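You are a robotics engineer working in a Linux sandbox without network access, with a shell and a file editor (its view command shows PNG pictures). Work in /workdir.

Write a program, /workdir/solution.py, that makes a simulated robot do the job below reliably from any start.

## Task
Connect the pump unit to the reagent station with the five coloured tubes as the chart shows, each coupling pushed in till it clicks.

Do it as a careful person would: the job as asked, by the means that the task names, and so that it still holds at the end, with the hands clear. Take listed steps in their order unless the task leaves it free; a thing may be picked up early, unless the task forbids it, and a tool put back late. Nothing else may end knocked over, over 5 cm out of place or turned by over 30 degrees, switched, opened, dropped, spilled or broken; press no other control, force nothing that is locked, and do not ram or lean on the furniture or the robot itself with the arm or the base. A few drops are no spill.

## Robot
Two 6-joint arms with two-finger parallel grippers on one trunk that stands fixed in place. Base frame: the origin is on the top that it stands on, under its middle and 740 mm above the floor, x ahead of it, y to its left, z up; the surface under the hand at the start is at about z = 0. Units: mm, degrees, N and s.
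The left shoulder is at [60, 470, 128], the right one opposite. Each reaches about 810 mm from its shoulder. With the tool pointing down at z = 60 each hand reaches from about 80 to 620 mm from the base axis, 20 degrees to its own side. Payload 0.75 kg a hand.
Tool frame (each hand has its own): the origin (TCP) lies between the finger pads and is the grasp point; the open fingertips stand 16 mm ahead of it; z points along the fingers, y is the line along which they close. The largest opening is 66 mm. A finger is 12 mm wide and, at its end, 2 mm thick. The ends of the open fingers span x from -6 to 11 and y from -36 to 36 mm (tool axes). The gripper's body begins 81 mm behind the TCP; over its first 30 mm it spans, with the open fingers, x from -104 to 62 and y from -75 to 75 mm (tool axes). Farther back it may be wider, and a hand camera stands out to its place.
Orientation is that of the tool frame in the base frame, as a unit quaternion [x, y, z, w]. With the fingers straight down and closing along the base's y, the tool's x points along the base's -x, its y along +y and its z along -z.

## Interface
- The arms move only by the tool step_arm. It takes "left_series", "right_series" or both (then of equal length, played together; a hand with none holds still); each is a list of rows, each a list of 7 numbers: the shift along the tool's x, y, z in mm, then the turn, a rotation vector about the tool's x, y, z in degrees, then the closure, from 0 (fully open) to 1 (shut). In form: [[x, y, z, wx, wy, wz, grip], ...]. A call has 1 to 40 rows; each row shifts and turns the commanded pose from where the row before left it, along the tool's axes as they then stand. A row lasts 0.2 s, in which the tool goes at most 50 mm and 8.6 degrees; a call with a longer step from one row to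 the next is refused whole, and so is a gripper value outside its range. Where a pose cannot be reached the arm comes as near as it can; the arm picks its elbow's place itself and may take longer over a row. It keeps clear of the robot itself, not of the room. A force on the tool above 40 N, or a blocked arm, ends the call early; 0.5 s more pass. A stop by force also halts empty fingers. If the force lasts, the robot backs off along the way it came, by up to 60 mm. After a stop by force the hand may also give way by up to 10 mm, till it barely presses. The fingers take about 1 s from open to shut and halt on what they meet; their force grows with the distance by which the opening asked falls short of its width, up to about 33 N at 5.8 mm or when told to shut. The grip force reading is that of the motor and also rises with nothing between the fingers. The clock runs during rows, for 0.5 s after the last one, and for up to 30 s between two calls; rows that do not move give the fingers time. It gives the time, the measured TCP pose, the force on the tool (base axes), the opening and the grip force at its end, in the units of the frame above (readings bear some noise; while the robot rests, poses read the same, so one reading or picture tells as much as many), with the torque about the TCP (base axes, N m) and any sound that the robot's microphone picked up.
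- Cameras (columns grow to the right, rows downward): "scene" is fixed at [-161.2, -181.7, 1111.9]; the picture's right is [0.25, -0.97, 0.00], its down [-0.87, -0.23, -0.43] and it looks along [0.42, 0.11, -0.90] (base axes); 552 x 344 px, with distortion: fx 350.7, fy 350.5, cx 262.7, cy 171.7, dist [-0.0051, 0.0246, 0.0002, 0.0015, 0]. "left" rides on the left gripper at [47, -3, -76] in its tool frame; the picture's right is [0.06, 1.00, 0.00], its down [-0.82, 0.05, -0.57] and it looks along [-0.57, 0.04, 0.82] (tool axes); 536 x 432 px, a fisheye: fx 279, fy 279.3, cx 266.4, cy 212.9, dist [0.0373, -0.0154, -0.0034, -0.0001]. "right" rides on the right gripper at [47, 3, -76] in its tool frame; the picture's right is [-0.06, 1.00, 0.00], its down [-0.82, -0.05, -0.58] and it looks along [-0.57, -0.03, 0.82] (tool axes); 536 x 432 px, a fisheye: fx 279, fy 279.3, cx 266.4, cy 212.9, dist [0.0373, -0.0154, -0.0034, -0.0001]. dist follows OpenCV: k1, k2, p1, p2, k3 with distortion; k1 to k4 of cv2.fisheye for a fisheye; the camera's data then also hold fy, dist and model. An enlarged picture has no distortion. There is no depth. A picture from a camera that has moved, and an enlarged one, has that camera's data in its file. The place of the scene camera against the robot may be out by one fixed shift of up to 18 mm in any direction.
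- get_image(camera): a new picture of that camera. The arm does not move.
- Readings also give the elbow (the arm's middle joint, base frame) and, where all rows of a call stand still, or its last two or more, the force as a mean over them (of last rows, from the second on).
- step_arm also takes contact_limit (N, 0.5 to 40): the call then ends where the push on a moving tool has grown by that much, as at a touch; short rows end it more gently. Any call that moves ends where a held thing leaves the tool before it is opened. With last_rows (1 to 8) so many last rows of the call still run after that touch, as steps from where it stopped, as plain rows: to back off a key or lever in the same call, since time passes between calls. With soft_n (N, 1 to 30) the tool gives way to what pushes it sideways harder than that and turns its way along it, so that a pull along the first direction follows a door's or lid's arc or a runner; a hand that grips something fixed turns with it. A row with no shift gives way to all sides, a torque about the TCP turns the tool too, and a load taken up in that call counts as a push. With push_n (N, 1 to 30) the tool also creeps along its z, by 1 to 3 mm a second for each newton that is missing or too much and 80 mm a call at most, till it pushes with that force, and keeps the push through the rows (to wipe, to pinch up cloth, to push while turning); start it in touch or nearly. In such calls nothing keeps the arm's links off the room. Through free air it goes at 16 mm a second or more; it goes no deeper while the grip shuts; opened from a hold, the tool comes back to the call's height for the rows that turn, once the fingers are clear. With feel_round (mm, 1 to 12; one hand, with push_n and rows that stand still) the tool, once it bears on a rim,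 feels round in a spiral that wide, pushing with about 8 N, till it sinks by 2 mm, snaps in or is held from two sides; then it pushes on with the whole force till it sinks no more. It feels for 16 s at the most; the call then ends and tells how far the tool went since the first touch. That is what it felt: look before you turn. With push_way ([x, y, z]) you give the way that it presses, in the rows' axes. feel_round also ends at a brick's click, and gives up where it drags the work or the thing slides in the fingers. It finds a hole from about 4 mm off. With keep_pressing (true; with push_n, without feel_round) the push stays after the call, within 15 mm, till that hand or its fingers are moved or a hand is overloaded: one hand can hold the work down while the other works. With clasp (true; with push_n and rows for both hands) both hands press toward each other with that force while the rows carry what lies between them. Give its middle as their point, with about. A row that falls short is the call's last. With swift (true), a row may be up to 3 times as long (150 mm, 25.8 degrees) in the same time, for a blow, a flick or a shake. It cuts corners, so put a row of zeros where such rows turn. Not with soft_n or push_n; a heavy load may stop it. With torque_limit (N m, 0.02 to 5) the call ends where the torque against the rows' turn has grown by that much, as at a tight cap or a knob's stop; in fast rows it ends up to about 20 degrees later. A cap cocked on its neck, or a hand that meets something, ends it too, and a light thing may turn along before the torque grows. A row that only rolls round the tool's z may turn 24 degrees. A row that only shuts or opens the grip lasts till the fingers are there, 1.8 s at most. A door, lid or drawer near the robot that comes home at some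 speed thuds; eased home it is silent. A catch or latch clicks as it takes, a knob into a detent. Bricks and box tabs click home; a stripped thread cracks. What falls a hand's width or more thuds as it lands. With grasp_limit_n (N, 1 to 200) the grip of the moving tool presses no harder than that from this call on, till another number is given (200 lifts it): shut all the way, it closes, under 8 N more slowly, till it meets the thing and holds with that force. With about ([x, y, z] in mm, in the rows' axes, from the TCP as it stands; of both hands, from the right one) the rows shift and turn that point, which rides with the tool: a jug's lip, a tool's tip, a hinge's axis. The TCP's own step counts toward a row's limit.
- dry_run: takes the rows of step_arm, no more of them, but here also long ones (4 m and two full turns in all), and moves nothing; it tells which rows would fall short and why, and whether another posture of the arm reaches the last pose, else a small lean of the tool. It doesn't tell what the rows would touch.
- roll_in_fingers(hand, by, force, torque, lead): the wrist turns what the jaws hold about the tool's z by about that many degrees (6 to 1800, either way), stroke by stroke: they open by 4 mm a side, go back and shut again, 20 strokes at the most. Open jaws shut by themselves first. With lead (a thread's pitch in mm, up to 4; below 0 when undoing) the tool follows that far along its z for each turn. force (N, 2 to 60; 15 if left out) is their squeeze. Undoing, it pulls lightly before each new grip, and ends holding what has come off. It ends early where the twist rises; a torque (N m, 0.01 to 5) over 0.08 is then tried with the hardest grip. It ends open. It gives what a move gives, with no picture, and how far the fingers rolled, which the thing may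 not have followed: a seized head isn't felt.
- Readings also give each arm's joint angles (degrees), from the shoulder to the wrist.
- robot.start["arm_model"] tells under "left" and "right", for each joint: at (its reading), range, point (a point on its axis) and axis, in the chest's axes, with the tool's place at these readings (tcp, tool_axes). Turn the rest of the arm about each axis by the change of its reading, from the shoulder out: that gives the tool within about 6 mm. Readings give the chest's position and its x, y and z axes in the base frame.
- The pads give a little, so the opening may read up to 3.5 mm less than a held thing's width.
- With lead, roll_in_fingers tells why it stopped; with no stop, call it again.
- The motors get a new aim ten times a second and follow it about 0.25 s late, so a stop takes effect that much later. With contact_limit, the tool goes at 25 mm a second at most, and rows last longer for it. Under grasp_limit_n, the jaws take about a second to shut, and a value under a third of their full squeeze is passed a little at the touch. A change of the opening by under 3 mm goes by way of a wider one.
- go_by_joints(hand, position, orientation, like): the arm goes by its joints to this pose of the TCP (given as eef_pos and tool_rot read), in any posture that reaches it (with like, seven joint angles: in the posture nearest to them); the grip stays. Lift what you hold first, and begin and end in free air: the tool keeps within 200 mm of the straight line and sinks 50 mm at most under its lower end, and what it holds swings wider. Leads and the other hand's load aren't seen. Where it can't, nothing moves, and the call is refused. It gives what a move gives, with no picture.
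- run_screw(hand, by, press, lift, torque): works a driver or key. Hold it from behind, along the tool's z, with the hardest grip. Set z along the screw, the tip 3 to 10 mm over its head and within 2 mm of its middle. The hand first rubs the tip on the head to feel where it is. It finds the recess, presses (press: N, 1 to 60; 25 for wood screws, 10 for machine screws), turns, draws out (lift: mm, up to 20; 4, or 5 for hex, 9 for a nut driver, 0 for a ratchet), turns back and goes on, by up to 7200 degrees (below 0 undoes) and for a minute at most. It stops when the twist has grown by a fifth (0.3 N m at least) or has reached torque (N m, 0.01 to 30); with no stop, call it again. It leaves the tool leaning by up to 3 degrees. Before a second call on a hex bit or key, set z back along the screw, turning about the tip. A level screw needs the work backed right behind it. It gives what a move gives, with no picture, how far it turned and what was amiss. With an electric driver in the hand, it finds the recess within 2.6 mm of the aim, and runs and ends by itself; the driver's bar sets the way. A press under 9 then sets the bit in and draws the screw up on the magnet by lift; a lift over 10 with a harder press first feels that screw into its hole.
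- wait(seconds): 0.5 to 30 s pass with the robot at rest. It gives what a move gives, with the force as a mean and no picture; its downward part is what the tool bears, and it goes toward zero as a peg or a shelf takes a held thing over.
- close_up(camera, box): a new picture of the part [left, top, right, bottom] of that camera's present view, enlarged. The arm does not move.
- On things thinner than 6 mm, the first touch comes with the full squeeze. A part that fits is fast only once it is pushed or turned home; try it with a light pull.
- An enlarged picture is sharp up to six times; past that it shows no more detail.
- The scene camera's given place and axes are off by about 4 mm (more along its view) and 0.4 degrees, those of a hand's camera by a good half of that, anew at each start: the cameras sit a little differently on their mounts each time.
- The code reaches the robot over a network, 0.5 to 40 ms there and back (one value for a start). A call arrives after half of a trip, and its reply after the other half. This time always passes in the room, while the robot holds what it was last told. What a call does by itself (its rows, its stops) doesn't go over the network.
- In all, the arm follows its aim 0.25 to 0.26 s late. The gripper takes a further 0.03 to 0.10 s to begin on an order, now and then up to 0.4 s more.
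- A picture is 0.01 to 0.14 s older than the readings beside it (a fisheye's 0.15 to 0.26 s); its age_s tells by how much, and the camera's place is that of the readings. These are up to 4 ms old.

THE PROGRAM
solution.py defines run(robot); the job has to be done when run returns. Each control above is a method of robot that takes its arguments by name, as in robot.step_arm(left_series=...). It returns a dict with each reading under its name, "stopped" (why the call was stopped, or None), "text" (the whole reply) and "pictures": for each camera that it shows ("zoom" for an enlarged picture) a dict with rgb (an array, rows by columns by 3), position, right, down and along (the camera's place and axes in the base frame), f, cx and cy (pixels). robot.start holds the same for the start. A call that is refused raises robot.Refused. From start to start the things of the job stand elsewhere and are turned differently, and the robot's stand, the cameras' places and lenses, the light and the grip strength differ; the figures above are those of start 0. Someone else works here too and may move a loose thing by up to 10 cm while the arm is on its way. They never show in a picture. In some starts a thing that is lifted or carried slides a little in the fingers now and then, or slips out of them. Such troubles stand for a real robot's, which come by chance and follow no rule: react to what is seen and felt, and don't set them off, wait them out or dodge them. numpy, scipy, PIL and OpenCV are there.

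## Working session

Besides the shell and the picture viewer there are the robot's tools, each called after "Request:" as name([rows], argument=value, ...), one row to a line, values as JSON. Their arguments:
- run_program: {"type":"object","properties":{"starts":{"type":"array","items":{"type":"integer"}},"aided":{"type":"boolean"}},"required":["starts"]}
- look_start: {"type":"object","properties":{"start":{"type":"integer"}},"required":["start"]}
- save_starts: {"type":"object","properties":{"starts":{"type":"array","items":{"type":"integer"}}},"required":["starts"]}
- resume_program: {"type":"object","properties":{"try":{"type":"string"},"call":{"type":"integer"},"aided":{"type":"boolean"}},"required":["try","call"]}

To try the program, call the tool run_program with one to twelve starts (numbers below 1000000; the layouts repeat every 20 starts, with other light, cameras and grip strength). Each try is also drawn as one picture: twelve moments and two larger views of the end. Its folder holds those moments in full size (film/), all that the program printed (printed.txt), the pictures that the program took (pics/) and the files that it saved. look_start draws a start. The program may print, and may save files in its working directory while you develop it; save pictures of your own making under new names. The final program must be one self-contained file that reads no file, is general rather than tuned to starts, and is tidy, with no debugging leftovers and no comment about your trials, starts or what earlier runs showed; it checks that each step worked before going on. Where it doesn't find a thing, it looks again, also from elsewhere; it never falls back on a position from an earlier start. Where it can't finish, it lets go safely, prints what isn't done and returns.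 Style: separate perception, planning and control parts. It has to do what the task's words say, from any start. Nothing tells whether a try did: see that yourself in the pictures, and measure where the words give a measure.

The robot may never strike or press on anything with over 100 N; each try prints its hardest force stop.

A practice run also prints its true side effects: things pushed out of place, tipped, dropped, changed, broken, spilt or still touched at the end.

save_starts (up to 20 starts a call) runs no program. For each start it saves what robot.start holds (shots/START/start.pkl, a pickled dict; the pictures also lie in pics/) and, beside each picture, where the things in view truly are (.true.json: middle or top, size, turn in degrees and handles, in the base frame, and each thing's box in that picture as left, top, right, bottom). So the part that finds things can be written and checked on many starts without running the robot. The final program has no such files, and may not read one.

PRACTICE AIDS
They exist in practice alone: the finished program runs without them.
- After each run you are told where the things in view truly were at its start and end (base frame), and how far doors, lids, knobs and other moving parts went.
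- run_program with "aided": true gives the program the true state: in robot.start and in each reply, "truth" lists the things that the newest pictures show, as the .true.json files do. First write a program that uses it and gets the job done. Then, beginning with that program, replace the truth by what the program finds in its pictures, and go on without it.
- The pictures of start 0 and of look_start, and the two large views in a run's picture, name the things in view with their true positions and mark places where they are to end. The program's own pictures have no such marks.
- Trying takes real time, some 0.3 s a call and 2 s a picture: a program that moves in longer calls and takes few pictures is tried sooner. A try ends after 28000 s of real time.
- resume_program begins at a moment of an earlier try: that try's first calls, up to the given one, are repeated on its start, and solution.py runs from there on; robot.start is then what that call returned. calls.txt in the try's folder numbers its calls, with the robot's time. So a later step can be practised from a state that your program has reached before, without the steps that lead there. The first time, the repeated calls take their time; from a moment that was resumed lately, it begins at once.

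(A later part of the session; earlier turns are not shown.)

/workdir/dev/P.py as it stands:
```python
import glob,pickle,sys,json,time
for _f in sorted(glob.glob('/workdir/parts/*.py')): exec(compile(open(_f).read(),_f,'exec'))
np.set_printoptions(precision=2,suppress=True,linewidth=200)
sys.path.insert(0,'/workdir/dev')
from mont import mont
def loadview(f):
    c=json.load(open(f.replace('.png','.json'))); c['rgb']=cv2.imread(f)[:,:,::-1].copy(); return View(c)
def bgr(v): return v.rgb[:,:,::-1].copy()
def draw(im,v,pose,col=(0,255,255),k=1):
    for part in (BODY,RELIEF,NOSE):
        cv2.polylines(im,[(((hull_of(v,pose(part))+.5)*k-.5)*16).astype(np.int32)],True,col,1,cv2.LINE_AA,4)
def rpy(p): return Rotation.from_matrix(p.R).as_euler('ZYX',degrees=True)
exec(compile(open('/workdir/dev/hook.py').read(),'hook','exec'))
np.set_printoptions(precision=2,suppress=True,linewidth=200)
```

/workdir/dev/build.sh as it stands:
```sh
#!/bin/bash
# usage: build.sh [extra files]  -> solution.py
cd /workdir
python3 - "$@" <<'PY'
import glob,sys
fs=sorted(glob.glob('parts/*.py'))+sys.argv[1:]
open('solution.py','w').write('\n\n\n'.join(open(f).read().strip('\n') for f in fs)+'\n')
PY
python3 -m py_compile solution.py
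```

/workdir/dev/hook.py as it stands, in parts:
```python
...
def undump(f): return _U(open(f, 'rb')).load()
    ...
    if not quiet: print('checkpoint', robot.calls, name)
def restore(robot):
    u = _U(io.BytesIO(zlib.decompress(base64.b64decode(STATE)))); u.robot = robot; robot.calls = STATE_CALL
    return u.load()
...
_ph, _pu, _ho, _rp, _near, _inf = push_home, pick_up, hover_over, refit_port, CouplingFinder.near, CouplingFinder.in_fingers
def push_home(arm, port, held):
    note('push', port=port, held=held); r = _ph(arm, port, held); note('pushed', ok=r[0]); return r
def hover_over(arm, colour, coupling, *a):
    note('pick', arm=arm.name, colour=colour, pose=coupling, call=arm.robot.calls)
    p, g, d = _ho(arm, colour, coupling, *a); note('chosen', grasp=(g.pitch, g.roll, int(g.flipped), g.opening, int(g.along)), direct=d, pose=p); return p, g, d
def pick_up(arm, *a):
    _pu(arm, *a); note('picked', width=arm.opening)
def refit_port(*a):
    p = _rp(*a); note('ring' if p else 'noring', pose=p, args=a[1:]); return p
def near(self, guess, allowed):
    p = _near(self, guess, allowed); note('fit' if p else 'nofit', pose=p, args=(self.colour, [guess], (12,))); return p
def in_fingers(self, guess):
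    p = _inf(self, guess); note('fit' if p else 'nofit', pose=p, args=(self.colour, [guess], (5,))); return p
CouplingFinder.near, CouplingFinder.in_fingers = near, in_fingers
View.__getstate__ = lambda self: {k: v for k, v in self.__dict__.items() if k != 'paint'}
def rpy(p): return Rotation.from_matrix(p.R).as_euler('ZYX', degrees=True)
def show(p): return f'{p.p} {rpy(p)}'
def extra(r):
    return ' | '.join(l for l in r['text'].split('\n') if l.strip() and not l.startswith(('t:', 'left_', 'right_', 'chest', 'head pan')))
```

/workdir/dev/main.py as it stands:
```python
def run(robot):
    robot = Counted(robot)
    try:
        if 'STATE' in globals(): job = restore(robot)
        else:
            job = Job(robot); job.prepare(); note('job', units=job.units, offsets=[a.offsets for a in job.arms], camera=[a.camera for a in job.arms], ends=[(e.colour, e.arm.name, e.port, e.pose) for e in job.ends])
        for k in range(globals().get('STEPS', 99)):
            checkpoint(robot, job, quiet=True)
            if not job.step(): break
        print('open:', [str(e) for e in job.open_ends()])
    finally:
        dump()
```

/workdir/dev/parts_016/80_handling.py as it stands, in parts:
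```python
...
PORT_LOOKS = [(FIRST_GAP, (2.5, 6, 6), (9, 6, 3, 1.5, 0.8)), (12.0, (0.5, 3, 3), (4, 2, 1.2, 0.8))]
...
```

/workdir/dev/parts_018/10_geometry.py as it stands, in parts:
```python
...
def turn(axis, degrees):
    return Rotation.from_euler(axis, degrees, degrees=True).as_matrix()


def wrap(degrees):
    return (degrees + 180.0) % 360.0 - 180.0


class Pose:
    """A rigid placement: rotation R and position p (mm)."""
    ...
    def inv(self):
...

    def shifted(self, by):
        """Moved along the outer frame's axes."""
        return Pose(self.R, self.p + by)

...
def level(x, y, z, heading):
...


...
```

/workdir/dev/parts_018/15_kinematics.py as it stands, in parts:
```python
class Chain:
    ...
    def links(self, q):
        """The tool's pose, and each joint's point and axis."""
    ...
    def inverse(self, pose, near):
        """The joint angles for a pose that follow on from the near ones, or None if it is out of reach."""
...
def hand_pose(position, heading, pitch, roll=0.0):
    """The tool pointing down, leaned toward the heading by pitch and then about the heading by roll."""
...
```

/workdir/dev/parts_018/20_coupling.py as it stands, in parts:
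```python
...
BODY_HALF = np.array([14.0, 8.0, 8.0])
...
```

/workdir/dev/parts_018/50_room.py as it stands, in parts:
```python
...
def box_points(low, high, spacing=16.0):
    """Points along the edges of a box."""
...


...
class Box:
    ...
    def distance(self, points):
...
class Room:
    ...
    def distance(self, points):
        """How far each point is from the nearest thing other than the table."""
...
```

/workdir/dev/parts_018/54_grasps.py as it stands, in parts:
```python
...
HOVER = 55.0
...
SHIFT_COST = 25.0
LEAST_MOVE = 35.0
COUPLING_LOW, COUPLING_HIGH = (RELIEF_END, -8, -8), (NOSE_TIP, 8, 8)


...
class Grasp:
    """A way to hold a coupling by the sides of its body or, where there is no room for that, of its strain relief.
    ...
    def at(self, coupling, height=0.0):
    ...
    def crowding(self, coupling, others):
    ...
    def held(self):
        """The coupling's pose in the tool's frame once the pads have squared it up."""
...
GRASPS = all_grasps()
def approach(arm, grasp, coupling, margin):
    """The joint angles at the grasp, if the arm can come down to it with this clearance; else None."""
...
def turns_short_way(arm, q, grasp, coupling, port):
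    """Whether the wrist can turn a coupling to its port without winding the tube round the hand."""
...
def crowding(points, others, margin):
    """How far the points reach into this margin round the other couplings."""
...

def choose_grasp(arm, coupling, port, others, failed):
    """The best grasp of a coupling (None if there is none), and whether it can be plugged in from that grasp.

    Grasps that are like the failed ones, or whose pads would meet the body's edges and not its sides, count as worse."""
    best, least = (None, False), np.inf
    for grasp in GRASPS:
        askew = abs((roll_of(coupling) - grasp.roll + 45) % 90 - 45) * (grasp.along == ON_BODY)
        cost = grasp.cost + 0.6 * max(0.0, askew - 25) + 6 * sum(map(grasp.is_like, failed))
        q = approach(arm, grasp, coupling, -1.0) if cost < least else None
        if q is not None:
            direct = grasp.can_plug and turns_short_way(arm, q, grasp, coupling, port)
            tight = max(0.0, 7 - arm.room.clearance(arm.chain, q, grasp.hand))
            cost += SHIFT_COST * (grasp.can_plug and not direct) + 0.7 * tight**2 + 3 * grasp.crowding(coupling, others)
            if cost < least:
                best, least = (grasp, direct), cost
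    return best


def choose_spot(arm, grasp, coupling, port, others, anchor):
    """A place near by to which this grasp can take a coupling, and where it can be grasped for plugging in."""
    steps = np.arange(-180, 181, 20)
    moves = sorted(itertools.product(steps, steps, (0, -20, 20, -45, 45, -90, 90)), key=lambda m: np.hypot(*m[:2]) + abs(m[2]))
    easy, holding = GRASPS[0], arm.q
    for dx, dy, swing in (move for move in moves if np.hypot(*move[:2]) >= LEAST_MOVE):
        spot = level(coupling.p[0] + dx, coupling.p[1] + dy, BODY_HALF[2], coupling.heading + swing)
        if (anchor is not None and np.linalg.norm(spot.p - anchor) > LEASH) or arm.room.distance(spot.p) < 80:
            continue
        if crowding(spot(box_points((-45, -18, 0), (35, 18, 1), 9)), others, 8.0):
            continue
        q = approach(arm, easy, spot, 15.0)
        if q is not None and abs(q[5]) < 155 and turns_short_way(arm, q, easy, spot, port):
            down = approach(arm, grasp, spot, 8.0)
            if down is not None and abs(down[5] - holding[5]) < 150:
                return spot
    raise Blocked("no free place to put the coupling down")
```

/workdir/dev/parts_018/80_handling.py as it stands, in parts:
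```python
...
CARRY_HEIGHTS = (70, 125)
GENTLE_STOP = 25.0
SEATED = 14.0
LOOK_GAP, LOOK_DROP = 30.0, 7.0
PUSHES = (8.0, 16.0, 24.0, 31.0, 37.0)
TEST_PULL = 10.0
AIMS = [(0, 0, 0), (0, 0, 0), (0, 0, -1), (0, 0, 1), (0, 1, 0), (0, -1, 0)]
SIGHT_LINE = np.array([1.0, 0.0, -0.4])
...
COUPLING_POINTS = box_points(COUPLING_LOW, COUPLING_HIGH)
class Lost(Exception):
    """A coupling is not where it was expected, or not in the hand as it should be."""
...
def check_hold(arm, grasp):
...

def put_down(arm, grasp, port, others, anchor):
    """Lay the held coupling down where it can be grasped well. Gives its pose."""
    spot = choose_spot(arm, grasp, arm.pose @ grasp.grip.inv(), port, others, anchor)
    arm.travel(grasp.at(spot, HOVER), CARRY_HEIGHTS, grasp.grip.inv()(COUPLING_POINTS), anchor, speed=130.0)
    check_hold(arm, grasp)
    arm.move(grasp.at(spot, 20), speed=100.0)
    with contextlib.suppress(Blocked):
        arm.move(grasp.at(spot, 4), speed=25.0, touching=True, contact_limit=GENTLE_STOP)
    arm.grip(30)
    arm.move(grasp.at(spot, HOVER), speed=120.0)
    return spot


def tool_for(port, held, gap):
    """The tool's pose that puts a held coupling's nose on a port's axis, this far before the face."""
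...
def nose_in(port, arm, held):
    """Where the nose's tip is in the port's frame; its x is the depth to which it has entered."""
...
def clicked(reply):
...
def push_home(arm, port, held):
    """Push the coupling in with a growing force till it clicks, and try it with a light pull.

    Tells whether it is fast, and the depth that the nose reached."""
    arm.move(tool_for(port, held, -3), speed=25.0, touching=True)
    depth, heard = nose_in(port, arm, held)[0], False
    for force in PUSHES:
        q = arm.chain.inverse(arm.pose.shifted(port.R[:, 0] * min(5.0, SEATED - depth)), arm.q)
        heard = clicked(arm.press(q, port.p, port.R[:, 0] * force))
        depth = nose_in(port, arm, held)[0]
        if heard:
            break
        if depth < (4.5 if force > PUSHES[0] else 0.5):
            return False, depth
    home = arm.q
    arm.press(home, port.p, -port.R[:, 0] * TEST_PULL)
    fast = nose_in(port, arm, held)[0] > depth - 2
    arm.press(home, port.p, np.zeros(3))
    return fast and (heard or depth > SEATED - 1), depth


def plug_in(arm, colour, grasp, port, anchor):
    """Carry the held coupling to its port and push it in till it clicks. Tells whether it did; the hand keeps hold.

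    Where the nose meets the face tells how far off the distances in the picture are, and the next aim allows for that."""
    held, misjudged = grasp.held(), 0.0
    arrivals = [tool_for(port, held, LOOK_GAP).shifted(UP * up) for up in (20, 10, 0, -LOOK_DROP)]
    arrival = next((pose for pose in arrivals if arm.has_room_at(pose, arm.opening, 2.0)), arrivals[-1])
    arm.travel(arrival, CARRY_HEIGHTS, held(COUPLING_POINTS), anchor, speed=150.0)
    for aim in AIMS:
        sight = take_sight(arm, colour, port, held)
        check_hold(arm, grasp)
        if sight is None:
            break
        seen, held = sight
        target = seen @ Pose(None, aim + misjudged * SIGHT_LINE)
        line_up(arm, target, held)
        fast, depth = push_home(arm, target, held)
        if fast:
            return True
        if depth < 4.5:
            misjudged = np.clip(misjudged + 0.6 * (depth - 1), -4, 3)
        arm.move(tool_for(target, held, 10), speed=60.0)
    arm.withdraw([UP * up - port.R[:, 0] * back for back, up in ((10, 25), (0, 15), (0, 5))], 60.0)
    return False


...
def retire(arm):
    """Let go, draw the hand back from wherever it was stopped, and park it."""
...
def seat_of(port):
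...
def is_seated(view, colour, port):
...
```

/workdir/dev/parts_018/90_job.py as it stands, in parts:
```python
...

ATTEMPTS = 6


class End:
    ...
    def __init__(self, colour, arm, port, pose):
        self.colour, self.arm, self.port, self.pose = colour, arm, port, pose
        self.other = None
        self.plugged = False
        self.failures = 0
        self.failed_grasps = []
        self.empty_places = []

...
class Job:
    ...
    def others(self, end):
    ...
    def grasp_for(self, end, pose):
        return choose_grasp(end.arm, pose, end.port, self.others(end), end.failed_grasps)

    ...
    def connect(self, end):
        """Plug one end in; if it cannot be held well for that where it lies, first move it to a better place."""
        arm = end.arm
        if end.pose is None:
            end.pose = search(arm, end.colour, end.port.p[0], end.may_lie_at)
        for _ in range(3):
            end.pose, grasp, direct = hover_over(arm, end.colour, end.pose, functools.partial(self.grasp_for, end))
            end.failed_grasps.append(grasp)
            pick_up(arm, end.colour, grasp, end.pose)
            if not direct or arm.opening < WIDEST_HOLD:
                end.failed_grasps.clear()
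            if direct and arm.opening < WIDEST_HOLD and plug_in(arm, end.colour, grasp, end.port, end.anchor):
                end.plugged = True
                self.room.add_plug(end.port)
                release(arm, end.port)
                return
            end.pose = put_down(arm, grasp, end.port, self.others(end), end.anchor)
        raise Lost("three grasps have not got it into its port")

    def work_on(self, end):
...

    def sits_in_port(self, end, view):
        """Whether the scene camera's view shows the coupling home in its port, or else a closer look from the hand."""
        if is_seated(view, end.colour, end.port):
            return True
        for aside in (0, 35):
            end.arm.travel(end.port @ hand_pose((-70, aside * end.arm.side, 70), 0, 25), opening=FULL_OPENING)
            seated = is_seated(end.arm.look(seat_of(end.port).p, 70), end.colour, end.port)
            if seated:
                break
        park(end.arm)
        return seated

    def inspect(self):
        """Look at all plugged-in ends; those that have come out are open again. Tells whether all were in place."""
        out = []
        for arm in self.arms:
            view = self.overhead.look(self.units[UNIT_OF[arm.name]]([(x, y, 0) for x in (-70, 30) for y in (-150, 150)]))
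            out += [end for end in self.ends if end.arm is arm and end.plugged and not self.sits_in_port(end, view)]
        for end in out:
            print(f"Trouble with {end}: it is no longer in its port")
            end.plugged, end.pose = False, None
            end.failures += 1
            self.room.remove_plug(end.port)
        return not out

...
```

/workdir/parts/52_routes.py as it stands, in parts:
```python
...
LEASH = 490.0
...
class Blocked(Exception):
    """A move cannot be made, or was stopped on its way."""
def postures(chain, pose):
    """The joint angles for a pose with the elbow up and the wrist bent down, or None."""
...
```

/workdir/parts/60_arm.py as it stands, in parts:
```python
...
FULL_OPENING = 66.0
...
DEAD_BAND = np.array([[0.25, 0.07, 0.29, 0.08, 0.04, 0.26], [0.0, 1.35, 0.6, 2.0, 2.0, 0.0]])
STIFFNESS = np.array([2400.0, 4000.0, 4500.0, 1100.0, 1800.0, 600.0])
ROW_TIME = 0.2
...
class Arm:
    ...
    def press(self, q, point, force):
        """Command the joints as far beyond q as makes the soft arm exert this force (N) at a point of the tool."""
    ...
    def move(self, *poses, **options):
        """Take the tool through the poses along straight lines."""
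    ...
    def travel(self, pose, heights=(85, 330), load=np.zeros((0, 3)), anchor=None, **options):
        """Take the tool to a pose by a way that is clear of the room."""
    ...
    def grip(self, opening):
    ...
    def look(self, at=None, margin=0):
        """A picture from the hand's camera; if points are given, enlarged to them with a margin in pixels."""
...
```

```bash
cd /workdir && python3 - <<'E'
def sub(f,a,b):
    s=open(f).read(); assert s.count(a)==1,(f,a,s.count(a)); open(f,'w').write(s.replace(a,b))
f='parts/54_grasps.py'
s=open(f).read(); i=s.index('def choose_spot(')
s=s[:i]+'''def can_plug_from(arm, coupling, port):
    """Whether the easiest grasp has plenty of room at a coupling, and can take it from there to its port."""
    q = approach(arm, GRASPS[0], coupling, 15.0)
    return q is not None and abs(q[5]) < 155 and turns_short_way(arm, q, GRASPS[0], coupling, port)


def choose_spot(arm, grasp, coupling, port, others, anchor, share):
    """A place to which this grasp can take a coupling, and where it can be grasped for plugging in.

    It is sought round the point that lies this share of the way to the front of the port. The coupling is only
    turned toward its port, and it must still do if its tube swings it back half of the way."""
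    middle = coupling.p + share * (port((-150, 0, 0)) - coupling.p)
    to_port = wrap(port.heading - coupling.heading)
    steps = np.arange(-180, 181, 20)
    swings = [np.sign(to_port) * swing for swing in (0, 20, 45, 70, 100) if swing < abs(to_port) + 20]
    moves = sorted(itertools.product(steps, steps, swings), key=lambda m: np.hypot(*m[:2]) + abs(m[2] - share * to_port))
    for dx, dy, swing in moves:
        spot = level(middle[0] + dx, middle[1] + dy, BODY_HALF[2], coupling.heading + swing)
        if np.linalg.norm((spot.p - coupling.p)[:2]) < LEAST_MOVE or arm.room.distance(spot.p) < 80:
            continue
        if anchor is not None and np.linalg.norm(spot.p - anchor) > LEASH:
            continue
        if crowding(spot(box_points((-45, -18, 0), (35, 18, 1), 9)), others, 8.0):
            continue
        if all(can_plug_from(arm, spot @ Pose(turn("z", -back)), port) for back in {0, swing / 2}):
            down = approach(arm, grasp, spot, 8.0)
            if down is not None and abs(down[5] - arm.q[5]) < 150:
                return spot
    raise Blocked("no free place to put the coupling down")
'''
open(f,'w').write(s)

f='parts/80_handling.py'
sub(f,'''def put_down(arm, grasp, port, others, anchor):
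    """Lay the held coupling down where it can be grasped well. Gives its pose."""
    spot = choose_spot(arm, grasp, arm.pose @ grasp.grip.inv(), port, others, anchor)
    arm.travel''','''def put_down(arm, grasp, spot, anchor):
    arm.travel''')
sub(f,'''    arm.move(grasp.at(spot, HOVER), speed=120.0)
    return spot
''','''    arm.move(grasp.at(spot, HOVER), speed=120.0)
''')
sub(f,'''    arm.travel(arrival, CARRY_HEIGHTS, held(COUPLING_POINTS), anchor, speed=150.0)
''','''    try:
        arm.travel(arrival, CARRY_HEIGHTS, held(COUPLING_POINTS), anchor, speed=150.0)
    except Blocked:
        return False
''')
sub(f,"return fast and (heard or depth > SEATED - 1), depth","return fast and heard, depth")

f='parts/90_job.py'
sub(f,'''            end.pose = put_down(arm, grasp, end.port, self.others(end), end.anchor)
        raise Lost("three grasps have not got it into its port")
''','''            self.shift(end, grasp)
        raise Lost("three grasps have not got it into its port")

    def shift(self, end, grasp):
        """Lay the held coupling down where it can be grasped well: near by at first, then closer to its port."""
        arm = end.arm
        check_hold(arm, grasp)
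        spot = choose_spot(arm, grasp, arm.pose @ grasp.grip.inv(), end.port, self.others(end), end.anchor, end.shifts % 3 / 2)
        end.shifts += 1
        put_down(arm, grasp, spot, end.anchor)
        end.pose = spot
''')
sub(f,"        self.failures = 0\n","        self.failures = 0\n        self.shifts = 0\n")
s=open(f).read(); i=s.index('    def sits_in_port'); j=s.index('    def inspect')
s=s[:i]+'''    def has_come_out(self, end, view):
        """Whether the scene camera's view and closer looks from the hand all fail to show the coupling in its port."""
        if is_seated(view, end.colour, end.port):
            return False
        looks = []
        for position, pitch in PORT_LOOKS:
            with contextlib.suppress(Blocked):
                end.arm.travel(end.port @ hand_pose(position, 0, pitch), opening=FULL_OPENING)
                looks.append(is_seated(end.arm.look(seat_of(end.port).p, 70), end.colour, end.port))
            if any(looks):
                break
        retire(end.arm)
        return bool(looks) and not any(looks)

'''+s[j:]
s=s.replace("end.plugged and not self.sits_in_port(end, view)]","end.plugged and self.has_come_out(end, view)]")
s=s.replace("ATTEMPTS = 6\n","ATTEMPTS = 6\nPORT_LOOKS = [((-70, 0, 70), 25), ((-95, 0, 70), 0), ((-70, 35, 70), 25), ((-70, -35, 70), 25)]\n")
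open(f,'w').write(s)
E
cat > dev/x4.py <<'E'
exec(open('/workdir/dev/P.py').read())
np.set_printoptions(precision=0,suppress=True,linewidth=250)
for run,ck,col,side,pose,g in (('018_start19',330,'yellow',0,(55,171,104),Grasp(38,0,True,34)),('018_start9',343,'black',0,(40,131,106),Grasp(15,0,False,34)),('018_start9',245,'blue',1,(130,-135,-109),Grasp(38,0,True,34)),('018_start9',328,'blue',1,(95,-143,-131),Grasp(38,0,False,34)),('018_start11',39,'red',1,(328,-283,-87),Grasp(15,20,False,24)),('018_start11',84,'red',0,(320,271,75),Grasp(15,-30,True,24))):
    job=undump(f'runs/{run}/ck_{ck}.pkl'); arm=job.arms[side]; end=[e for e in job.ends if e.colour==col and e.arm is arm][0]
    c=level(*pose[:2],8,pose[2]); arm.angles=postures(arm.chain,g.at(c,HOVER))-arm.offsets
    out=[]
    for share in (0,.5,1):
        t=time.time()
        try: s=choose_spot(arm,g,c,end.port,job.others(end),end.anchor,share); out.append('%s %.0f (%.1fs)'%(s.p[:2],s.heading,time.time()-t))
        except Blocked: out.append('none')
    print(run,col,pose,end.port.p[:2],end.anchor,out)
E
python3 dev/x4.py
```

```text
018_start19 yellow (55, 171, 104) [366. 165.] [ 363. -263.   62.] ['[155. 171.] 4 (0.9s)', '[196. 168.] 34 (0.3s)', '[216. 165.] 4 (0.0s)']
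018_start9 black (40, 131, 106) [308.  56.] [ 306. -321.   63.] ['none', 'none', 'none']
018_start9 blue (130, -135, -109) [ 307. -105.] [307. 110.  62.] ['[ 170. -135.] -9 (0.8s)', '[ 183. -120.] -9 (0.4s)', '[ 177. -124.] -9 (0.0s)']
018_start9 blue (95, -143, -131) [ 307. -105.] [307. 110.  62.] ['none', 'none', 'none']
018_start11 red (328, -283, -87) [ 356. -159.] None ['[ 268. -323.] -67 (0.1s)', '[ 267. -201.] -42 (0.0s)', '[ 206. -159.] 13 (0.0s)']
018_start11 red (320, 271, 75) [356.  54.] [ 356. -159.   62.] ['[260. 291.] 75 (0.0s)', '[263. 142.] 30 (0.0s)', '[226.  53.] 5 (0.0s)']
```

```bash
cd /workdir && python3 - <<'E'
def sub(f,a,b):
    s=open(f).read(); assert s.count(a)==1,(f,a,s.count(a)); open(f,'w').write(s.replace(a,b))
f='parts/54_grasps.py'
sub(f,'''def choose_grasp(arm, coupling, port, others, failed):
    """The best grasp of a coupling (None if there is none), and whether it can be plugged in from that grasp.

    Grasps that are like the failed ones, or whose pads would meet the body's edges and not its sides, count as worse."""
    best, least = (None, False), np.inf
''','''def choose_grasp(arm, coupling, port, others, failed, may_wind):
    """The best grasp of a coupling (None if there is none), and whether it can be plugged in from that grasp.

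    Grasps count as worse if they are like the failed ones, if their pads would meet the body's edges and not its
    sides, or if they leave the wrist no room to turn the coupling toward its port."""
    best, least = (None, False), np.inf
    spin = arm.side * np.clip(wrap(port.heading - coupling.heading), -100, 100)
''')
sub(f,'''            direct = grasp.can_plug and turns_short_way(arm, q, grasp, coupling, port)
''','''            direct = grasp.can_plug and (may_wind or turns_short_way(arm, q, grasp, coupling, port))
''')
sub(f,'''            cost += SHIFT_COST * (grasp.can_plug and not direct) + 0.7 * tight**2 + 3 * grasp.crowding(coupling, others)
''','''            cost += 0.7 * tight**2 + 3 * grasp.crowding(coupling, others)
            if not direct:
                cost += SHIFT_COST * grasp.can_plug + 0.1 * max(0.0, abs(q[5] + spin) - EASY_SPIN)
''')
sub(f,"abs(q[5]) < 155","abs(q[5]) < EASY_SPIN")
sub(f,"LEAST_MOVE = 35.0\n","LEAST_MOVE = 35.0\nEASY_SPIN = 155.0\n")
sub(f,"port((-150, 0, 0))","port((-100, 0, 0))")
sub(f,'''    raise Blocked("no free place to put the coupling down")''','''    return level(*coupling.p[:2], BODY_HALF[2], coupling.heading)''')
sub(f,'''    """A place to which this grasp can take a coupling, and where it can be grasped for plugging in.
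''','''    """A place to which this grasp can take a coupling and where it can be grasped for plugging in; else the one below it.
''')
f='parts/90_job.py'
sub(f,"end.shifts % 3 / 2)","end.shifts % 2)")
sub(f,"self.others(end), end.failed_grasps)","self.others(end), end.failed_grasps, end.shifts >= 2)")
sub(f,"near by at first, then closer to its port","by turns near by and in front of its port")
E
cat > dev/x4.py <<'E'
exec(open('/workdir/dev/P.py').read())
np.set_printoptions(precision=0,suppress=True,linewidth=250)
for run,ck,col,side,pose in (('018_start19',330,'yellow',0,(55,171,104)),('018_start9',343,'black',0,(40,131,106)),('018_start9',245,'blue',1,(130,-135,-109)),('018_start9',328,'blue',1,(95,-143,-131)),('018_start11',39,'red',1,(328,-283,-87)),('018_start11',84,'red',0,(320,271,75))):
    job=undump(f'runs/{run}/ck_{ck}.pkl'); arm=job.arms[side]; end=[e for e in job.ends if e.colour==col and e.arm is arm][0]
    c=level(*pose[:2],8,pose[2]); g,d=choose_grasp(arm,c,end.port,job.others(end),[],False); arm.angles=postures(arm.chain,g.at(c,HOVER))-arm.offsets
    out=[]
    for share in (0,1):
        t=time.time()
        s=choose_spot(arm,g,c,end.port,job.others(end),end.anchor,share); out.append('%s %.0f (%.1fs)'%(s.p[:2],s.heading,time.time()-t))
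    g2,d2=choose_grasp(arm,c,end.port,job.others(end),[],True)
    print(run,col,pose,(g.pitch,g.roll,g.flipped,d),(g2.pitch,g2.roll,g2.flipped,d2),out)
E
python3 dev/x4.py; sed -i 's/^def restore(robot):/def restore(robot):\n    Arm.adrift = False; End.shifts = 0/' dev/hook.py; echo "STEPS = 2" > dev/steps.py; dev/state.sh runs/018_start11 127;  dev/build.sh dev/hook.py dev/state.py dev/steps.py dev/main.py
```

```text
018_start19 yellow (55, 171, 104) (38, 0, True, False) (38, 0, True, False) ['[155. 171.] 4 (0.9s)', '[266. 165.] 4 (0.0s)']
018_start9 black (40, 131, 106) (15, 10, True, False) (15, 10, True, False) ['[200. 131.] 36 (1.1s)', '[208.  55.] 36 (0.1s)']
018_start9 blue (130, -135, -109) (38, 0, True, False) (30, 10, False, True) ['[ 170. -135.] -9 (0.8s)', '[ 207. -104.] -9 (0.0s)']
018_start9 blue (95, -143, -131) (38, 0, True, False) (38, 0, False, True) ['[  95. -143.] -131 (3.6s)', '[  95. -143.] -131 (3.5s)']
018_start11 red (328, -283, -87) (15, 20, False, False) (15, 20, False, False) ['[ 268. -323.] -67 (0.1s)', '[ 256. -159.] 13 (0.0s)']
018_start11 red (320, 271, 75) (15, -30, True, False) (15, -30, True, False) ['[260. 291.] 75 (0.0s)', '[256.  53.] 5 (0.0s)']
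```

Request:
resume_program(try="018_start11", call=127)

```text
start 11: the program ran to its end; ended at 302 s after 83 calls; force stops 0; side effects: none; picture: runs/021_start11/film.png
truly, at the start (base frame, mm): blue tube middle [290.0, -81.0, 3.0]; blue coupling middle [251.0, 204.0, 8.0], turned -84.0 degrees; blue coupling middle [330.0, -366.0, 8.0], turned -94.0 degrees; green tube middle [197.0, -102.0, 3.0]; green coupling middle [158.0, 183.0, 8.0], turned -30.0 degrees; green coupling middle [239.0, -386.0, 8.0], turned -90.0 degrees; red tube middle [315.0, 2.0, 3.0]; red coupling middle [298.0, 289.0, 8.0], turned -42.0 degrees; red coupling middle [332.0, -286.0, 8.0], turned -43.0 degrees; yellow tube middle [107.0, 51.0, 3.0]; yellow coupling middle [140.0, 337.0, 8.0], turned -71.0 degrees; yellow coupling middle [74.0, -235.0, 8.0], turned -114.0 degrees; black tube middle [222.0, 47.0, 3.0]; black coupling middle [223.0, 335.0, 8.0], turned 30.0 degrees; black coupling middle [226.0, -241.0, 8.0], turned 101.0 degrees
truly, at the end (base frame, mm): blue tube middle [261.0, 17.0, 39.0]; blue coupling middle [347.0, 160.0, 61.0], turned -91.0 degrees; blue coupling middle [347.0, -52.0, 60.0], turned 60.0 degrees; green tube middle [195.0, -102.0, 3.0]; green coupling middle [158.0, 183.0, 8.0], turned -66.0 degrees; green coupling middle [239.0, -387.0, 8.0], turned -81.0 degrees; red tube middle [215.0, -16.0, 33.0]; red coupling middle [347.0, 52.0, 60.0], turned 111.0 degrees; red coupling middle [347.0, -160.0, 60.0], turned 91.0 degrees; yellow tube middle [107.0, 51.0, 3.0]; yellow coupling middle [140.0, 337.0, 8.0], turned -71.0 degrees; yellow coupling middle [74.0, -235.0, 8.0], turned -114.0 degrees; black tube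 middle [213.0, 48.0, 3.0]; black coupling middle [223.0, 335.0, 8.0], turned 99.0 degrees; black coupling middle [225.0, -238.0, 8.0], turned -32.0 degrees
open: ['the green coupling for the pump', 'the green coupling for the station', 'the yellow coupling for the pump', 'the yellow coupling for the station', 'the black coupling for the pump', 'the black coupling for the station']
```

```bash
cd /workdir && sed -i 's/for swing in (0, 20, 45, 70, 100) if/for swing in (0, 20, 45, 70, 100, 130) if/' parts/54_grasps.py; python3 dev/story.py runs/021_start11 v | cut -c1-250; cat > dev/t29.py <<'E'
exec(open('/workdir/dev/P.py').read())
np.set_printoptions(precision=2,suppress=True,linewidth=250)
D=[];T=[];G=[]
for run in sorted(glob.glob('runs/'+sys.argv[1]+'_*')):
    L=undump(run+'/log.pkl'); job=undump(sorted(glob.glob(run+'/ck_*.pkl'))[0]); arms={a.name:a for a in job.arms}; sends=[]
    for e in L:
        k=e['kind']
        if k=='send': sends.append(e)
        if k=='ring': sends=[]
        if k=='pushed':
            d=[];t=[]
            for s in sends:
                arm=arms[s['arm']]; qc=arm.chain.inverse(s['command'],s['angles']); tool,pts,axes=arm.chain.links(s['angles'])
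                J=np.c_[np.cross(axes,tool.p-pts),axes].T
                d.append(qc-s['angles']); t.append(-J.T@np.r_[s['force'],1000*s['torque']])
                if 'v' in sys.argv: print(d[-1],t[-1].round(-1),s['force'])
            D+=list(d-np.mean(d,0)); T+=list(t-np.mean(t,0))
D=np.array(D);T=np.array(T)
for j in range(6):
    k=D[:,j]@T[:,j]/(D[:,j]@D[:,j]); print(j,round(k),round(np.std(T[:,j]-k*D[:,j])),round(np.std(T[:,j])))
E
python3 dev/t29.py 021 v | tail -22
```

```text
#127 r blue [326 -369 -83] !128 right joints allow a turn about the tool's z of: [10.0, -330.0] -> [323 -364 9 / -84 -1 1] (30, 20, 0, 24, -1) D !130 right joints allow a turn about the tool's z of: [0.0, -340.0] !132 right joints allow a turn about 
     held [ 6.   0.1 16. ] [-179.8  -31.7  178.4] [ 0.2 -0.1 -0.1] !143 right joints allow a turn about the tool's z of: [80.0, -260.0] [ 3.4 -1.   0.8] !144 right joints allow a turn about the tool's z of: [80.0, -260.0] [ 7.4 -1.4  1.7] !145 right 
     held [ 7.4  0.  17.1] [ 178.   -34.9 -178.3] [ 1.5 -0.4 -0.3] !161 right joints allow a turn about the tool's z of: [80.0, -260.0] [ 3.5 -0.6 -0.1] !162 right joints allow a turn about the tool's z of: [80.0, -260.0] [ 7.4 -0.7  0.7] !163 right 
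#177 l blue [246 324 99] !178 left joints allow a turn about the tool's z of: [330.0, -20.0] -> [244 320 9 / 101 0 -0] (38, 0, 0, 24, -1) D !180 left joints allow a turn about the tool's z of: [330.0, -10.0] !182 left joints allow a turn about the to
     held [ 2.4  0.3 14.8] [ 178.6  -38.  -179.2] [ 2.3 -0.1 -0.3] !195 left joints allow a turn about the tool's z of: [270.0, -80.0] [ 4.6  0.2 -0.2] !196 left joints allow a turn about the tool's z of: [270.0, -80.0] [8.2 0.3 0.4] !197 left joints
[ 1.62 -1.45 -0.06  1.17  0.21  0.02] [1600.  480. 2310. 1280.  970.   80.] [7.3 5.4 0.2]
[-0.09 -1.46 -0.34 -0.35  0.22  0.24] [-180. -430.  110.   40.  260.  -60.] [ 0.3  1.3 -1.2]
[-0.37 -1.3  -1.09  0.   -0.16 -0.72] [ -270. -1430. -1200.  -420.    80.   -10.] [-1.   0.1 -3.7]
[-0.19 -0.17 -1.06 -0.13  0.2  -0.27] [  590.  -280. -1700.  -380.  -860.   -80.] [-2.   4.5 -0.1]
[-0.05  0.   -1.26 -0.15  0.41 -0.23] [  620.   -90. -1060.  -190.  -640.   -50.] [-0.8  3.2  0.2]
[ 0.36 -0.23 -0.83 -0.34  0.12  0.38] [  610.  -450. -1560.  -240.  -670.    20.] [-1.1  4.  -0.7]
[ 0.16 -0.38 -0.35 -0.23  0.25  0.17] [ 370.  780.  410.  260. -190.   30.] [0.6 0.9 2. ]
[-0.29 -0.34 -1.05  0.16  0.23 -0.44] [  620.  -240. -1120.  -230.  -510.   -60.] [-0.6  3.2 -0.4]
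[-0.38 -0.25 -0.94  0.25  0.18 -0.54] [ 350. -260. -780. -210. -390.  -50.] [-0.6  1.8 -0.3]
[-0.44 -0.22 -1.09  0.14 -0.03 -0.48] [  370.   -60. -1550.  -350.  -770.   -50.] [-2.5  4.4  0.4]
[-1.39 -0.43 -1.3  -0.98  0.34 -0.63] [-1430.  -920. -2220. -1100.  -300.   -90.] [-6.9  2.4 -1.4]
[-2.34 -0.57 -1.51 -1.5   0.4   0.16] [-2290. -1860. -2870. -1300.     0.   100.] [-8.3  1.4 -3.5]
[-3.29 -0.57 -1.86 -2.35  0.7  -0.03] [-3710. -2380. -4040. -2250.   150.  -160.] [-13.7   1.7  -4.6]
[-4.26 -0.82 -1.84 -2.73  0.51 -0.29] [-5140. -2770. -3860. -2580.   820.  -230.] [-16.   -1.1  -5.9]
[ 1.23 -0.76 -0.2   1.05  0.13 -0.35] [1300. 1230. 2760. 1110.  300.   -0.] [ 6.9 -3.5  2.2]
[-0.03 -0.79 -0.59 -0.06  0.32 -0.34] [-470. -480.  120. -120.  410.  -30.] [ 0.  -1.7 -1.5]
0 1308 452 2923
1 1983 956 1163
2 2956 749 1647
3 902 229 1313
4 1281 445 505
5 117 68 75
```

```bash
cd /workdir && python3 - <<'E'
def sub(f,a,b):
    s=open(f).read(); assert s.count(a)==1,(f,a,s.count(a)); open(f,'w').write(s.replace(a,b))
sub('parts/60_arm.py',"[2400.0, 4000.0, 4500.0, 1100.0, 1800.0, 600.0]","[1400.0, 3500.0, 3200.0, 900.0, 1400.0, 170.0]")
f='parts/80_handling.py'
sub(f,"PUSHES = (8.0, 16.0, 24.0, 31.0, 37.0)\nTEST_PULL = 10.0\n","PUSHES = (5.0, 10.0, 15.0, 20.0, 25.0, 30.0)\nCENTRING = 1.5\nTEST_PULL = 7.0\n")
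s=open(f).read(); i=s.index('def push_home'); j=s.index('def plug_in')
s=s[:i]+'''def push_home(arm, port, held):
    """Push the coupling in with a growing force till it clicks, and try it with a light pull.

    The hand is steered back to the line on which the nose has entered, since a cocked coupling jams.
    Tells whether the coupling is fast, and the depth that the nose reached."""
    arm.move(tool_for(port, held, -3), speed=25.0, touching=True)
    track, heard = [nose_in(port, arm, held)], False
    for force in PUSHES:
        strayed = track[-1] - track[:2][-1]
        q = arm.chain.inverse(arm.pose.shifted(port.R[:, 0] * min(5.0, SEATED - track[-1][0])), arm.q)
        heard = clicked(arm.press(q, port.p, port.R @ np.r_[force, -CENTRING * strayed[1:]]))
        track.append(nose_in(port, arm, held))
        depth = track[-1][0]
        if heard:
            break
        if depth < (ENTERED if force > PUSHES[0] else 0.5):
            return False, depth
    home = arm.q
    arm.press(home, port.p, -port.R[:, 0] * TEST_PULL)
    holds = nose_in(port, arm, held)[0] > depth - 2
    arm.press(home, port.p, np.zeros(3))
    return heard and holds, depth


'''+s[j:]
s=s.replace("if depth < 4.5:","if depth < ENTERED:").replace("SEATED = 14.0\n","ENTERED, SEATED = 4.5, 14.0\n")
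open(f,'w').write(s)
sub('dev/hook.py',"'head pan')))","'head pan', 'left joints allow', 'right joints allow')))")
E
echo "STEPS = 4" > dev/steps.py; dev/build.sh dev/hook.py dev/state.py dev/steps.py dev/main.py
```

```text
(no output)
```

Request:
resume_program(try="018_start11", call=127)

```text
start 11: the program ran to its end; ended at 357 s after 122 calls; force stops 0; side effects: none; picture: runs/022_start11/film.png
truly, at the start (base frame, mm): blue tube middle [290.0, -81.0, 3.0]; blue coupling middle [251.0, 204.0, 8.0], turned -84.0 degrees; blue coupling middle [330.0, -366.0, 8.0], turned -94.0 degrees; green tube middle [197.0, -102.0, 3.0]; green coupling middle [158.0, 183.0, 8.0], turned -30.0 degrees; green coupling middle [239.0, -386.0, 8.0], turned -90.0 degrees; red tube middle [315.0, 2.0, 3.0]; red coupling middle [298.0, 289.0, 8.0], turned -42.0 degrees; red coupling middle [332.0, -286.0, 8.0], turned -43.0 degrees; yellow tube middle [107.0, 51.0, 3.0]; yellow coupling middle [140.0, 337.0, 8.0], turned -71.0 degrees; yellow coupling middle [74.0, -235.0, 8.0], turned -114.0 degrees; black tube middle [222.0, 47.0, 3.0]; black coupling middle [223.0, 335.0, 8.0], turned 30.0 degrees; black coupling middle [226.0, -241.0, 8.0], turned 101.0 degrees
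truly, at the end (base frame, mm): blue tube middle [221.0, 20.0, 29.0]; blue coupling middle [347.0, 160.0, 60.0], turned -99.0 degrees; blue coupling middle [347.0, -53.0, 60.0], turned 79.0 degrees; green tube middle [176.0, -46.0, 17.0]; green coupling middle [155.0, 193.0, 8.0], turned -2.0 degrees; green coupling middle [348.0, -106.0, 60.0], turned -60.0 degrees; red tube middle [210.0, -24.0, 29.0]; red coupling middle [347.0, 52.0, 60.0], turned 130.0 degrees; red coupling middle [347.0, -160.0, 60.0], turned 89.0 degrees; yellow tube middle [107.0, 51.0, 3.0]; yellow coupling middle [140.0, 337.0, 8.0], turned -71.0 degrees; yellow coupling middle [74.0, -235.0, 8.0], turned -114.0 degrees; black tube middle [191.0, -88.0, 16.0]; black coupling middle [193.0, 181.0, 8.0], turned -16.0 degrees; black coupling middle [347.0, -268.0, 60.0], turned -70.0 degrees
open: ['the green coupling for the pump', 'the yellow coupling for the pump', 'the yellow coupling for the station', 'the black coupling for the pump']
```

```bash
cd /workdir && python3 dev/t24.py 022 0; python3 dev/t29.py 022; python3 dev/story.py runs/022_start11
```

```text
11 153 r blu 356 -50 p30 ok  [ 1.5 -1.2  0.1] [ 3.6 -1.6  0.3] [ 7.5 -2.4  1.9] [ 9.2 -2.5  1.9] [13.1 -2.7  2.1]* F [-19.  -2.  -4.]
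11 184 r bla 356 -267 p39 ok  [ 2.4 -0.7  0.2] [ 4.5 -1.   0.5] [ 7.6 -1.2  0.9] [ 9.3 -1.4  0.8] [12.3 -1.4  1.3]* F [-16.  -2.  -6.]
11 212 l blu 354 162 p38 ok  [ 3.  -0.2 -0. ] [ 6.  -0.1  0.1] [9.2 0.2 0. ] [13.4 -0.1  0.1]* F [-12.   1.  -5.]
11 240 r gre 356 -104 p38 ok  [1.3 0.3 0.2] [ 6.3 -0.4  0.3] [ 8.6 -0.8  0.6] [13.9 -0.9  0.8]* F [-15.  -3.  -2.]
0 1246 374 2025
1 405 922 931
2 3216 678 1783
3 1021 227 977
4 887 407 471
5 0 43 43

#127 r blue [326 -369 -83] -> [323 -364 9 / -84 -1 1] (30, 20, 0, 24, -1) D w15.3 | *13.1 ok
#162 r black [221 -237 -82] -> [221 -236 7 / -82 -2 0] (38, 0, 0, 34, -1) D w15.1 | *12.3 ok
#193 l blue [257 317 88] -> [256 315 9 / 89 0 -0] (38, 0, 0, 34, -1) D w14.9 | *13.4 ok
#221 r green [236 -390 -80] -> [234 -385 8 / -81 -0 0] (38, 0, 0, 34, -1) D w15.3 | *13.9 ok
```

```bash
cd /workdir && rm -rf dev/parts_023 && cp -r parts dev/parts_023 && dev/build.sh dev/hook.py dev/main.py
```

```text
(no output)
```

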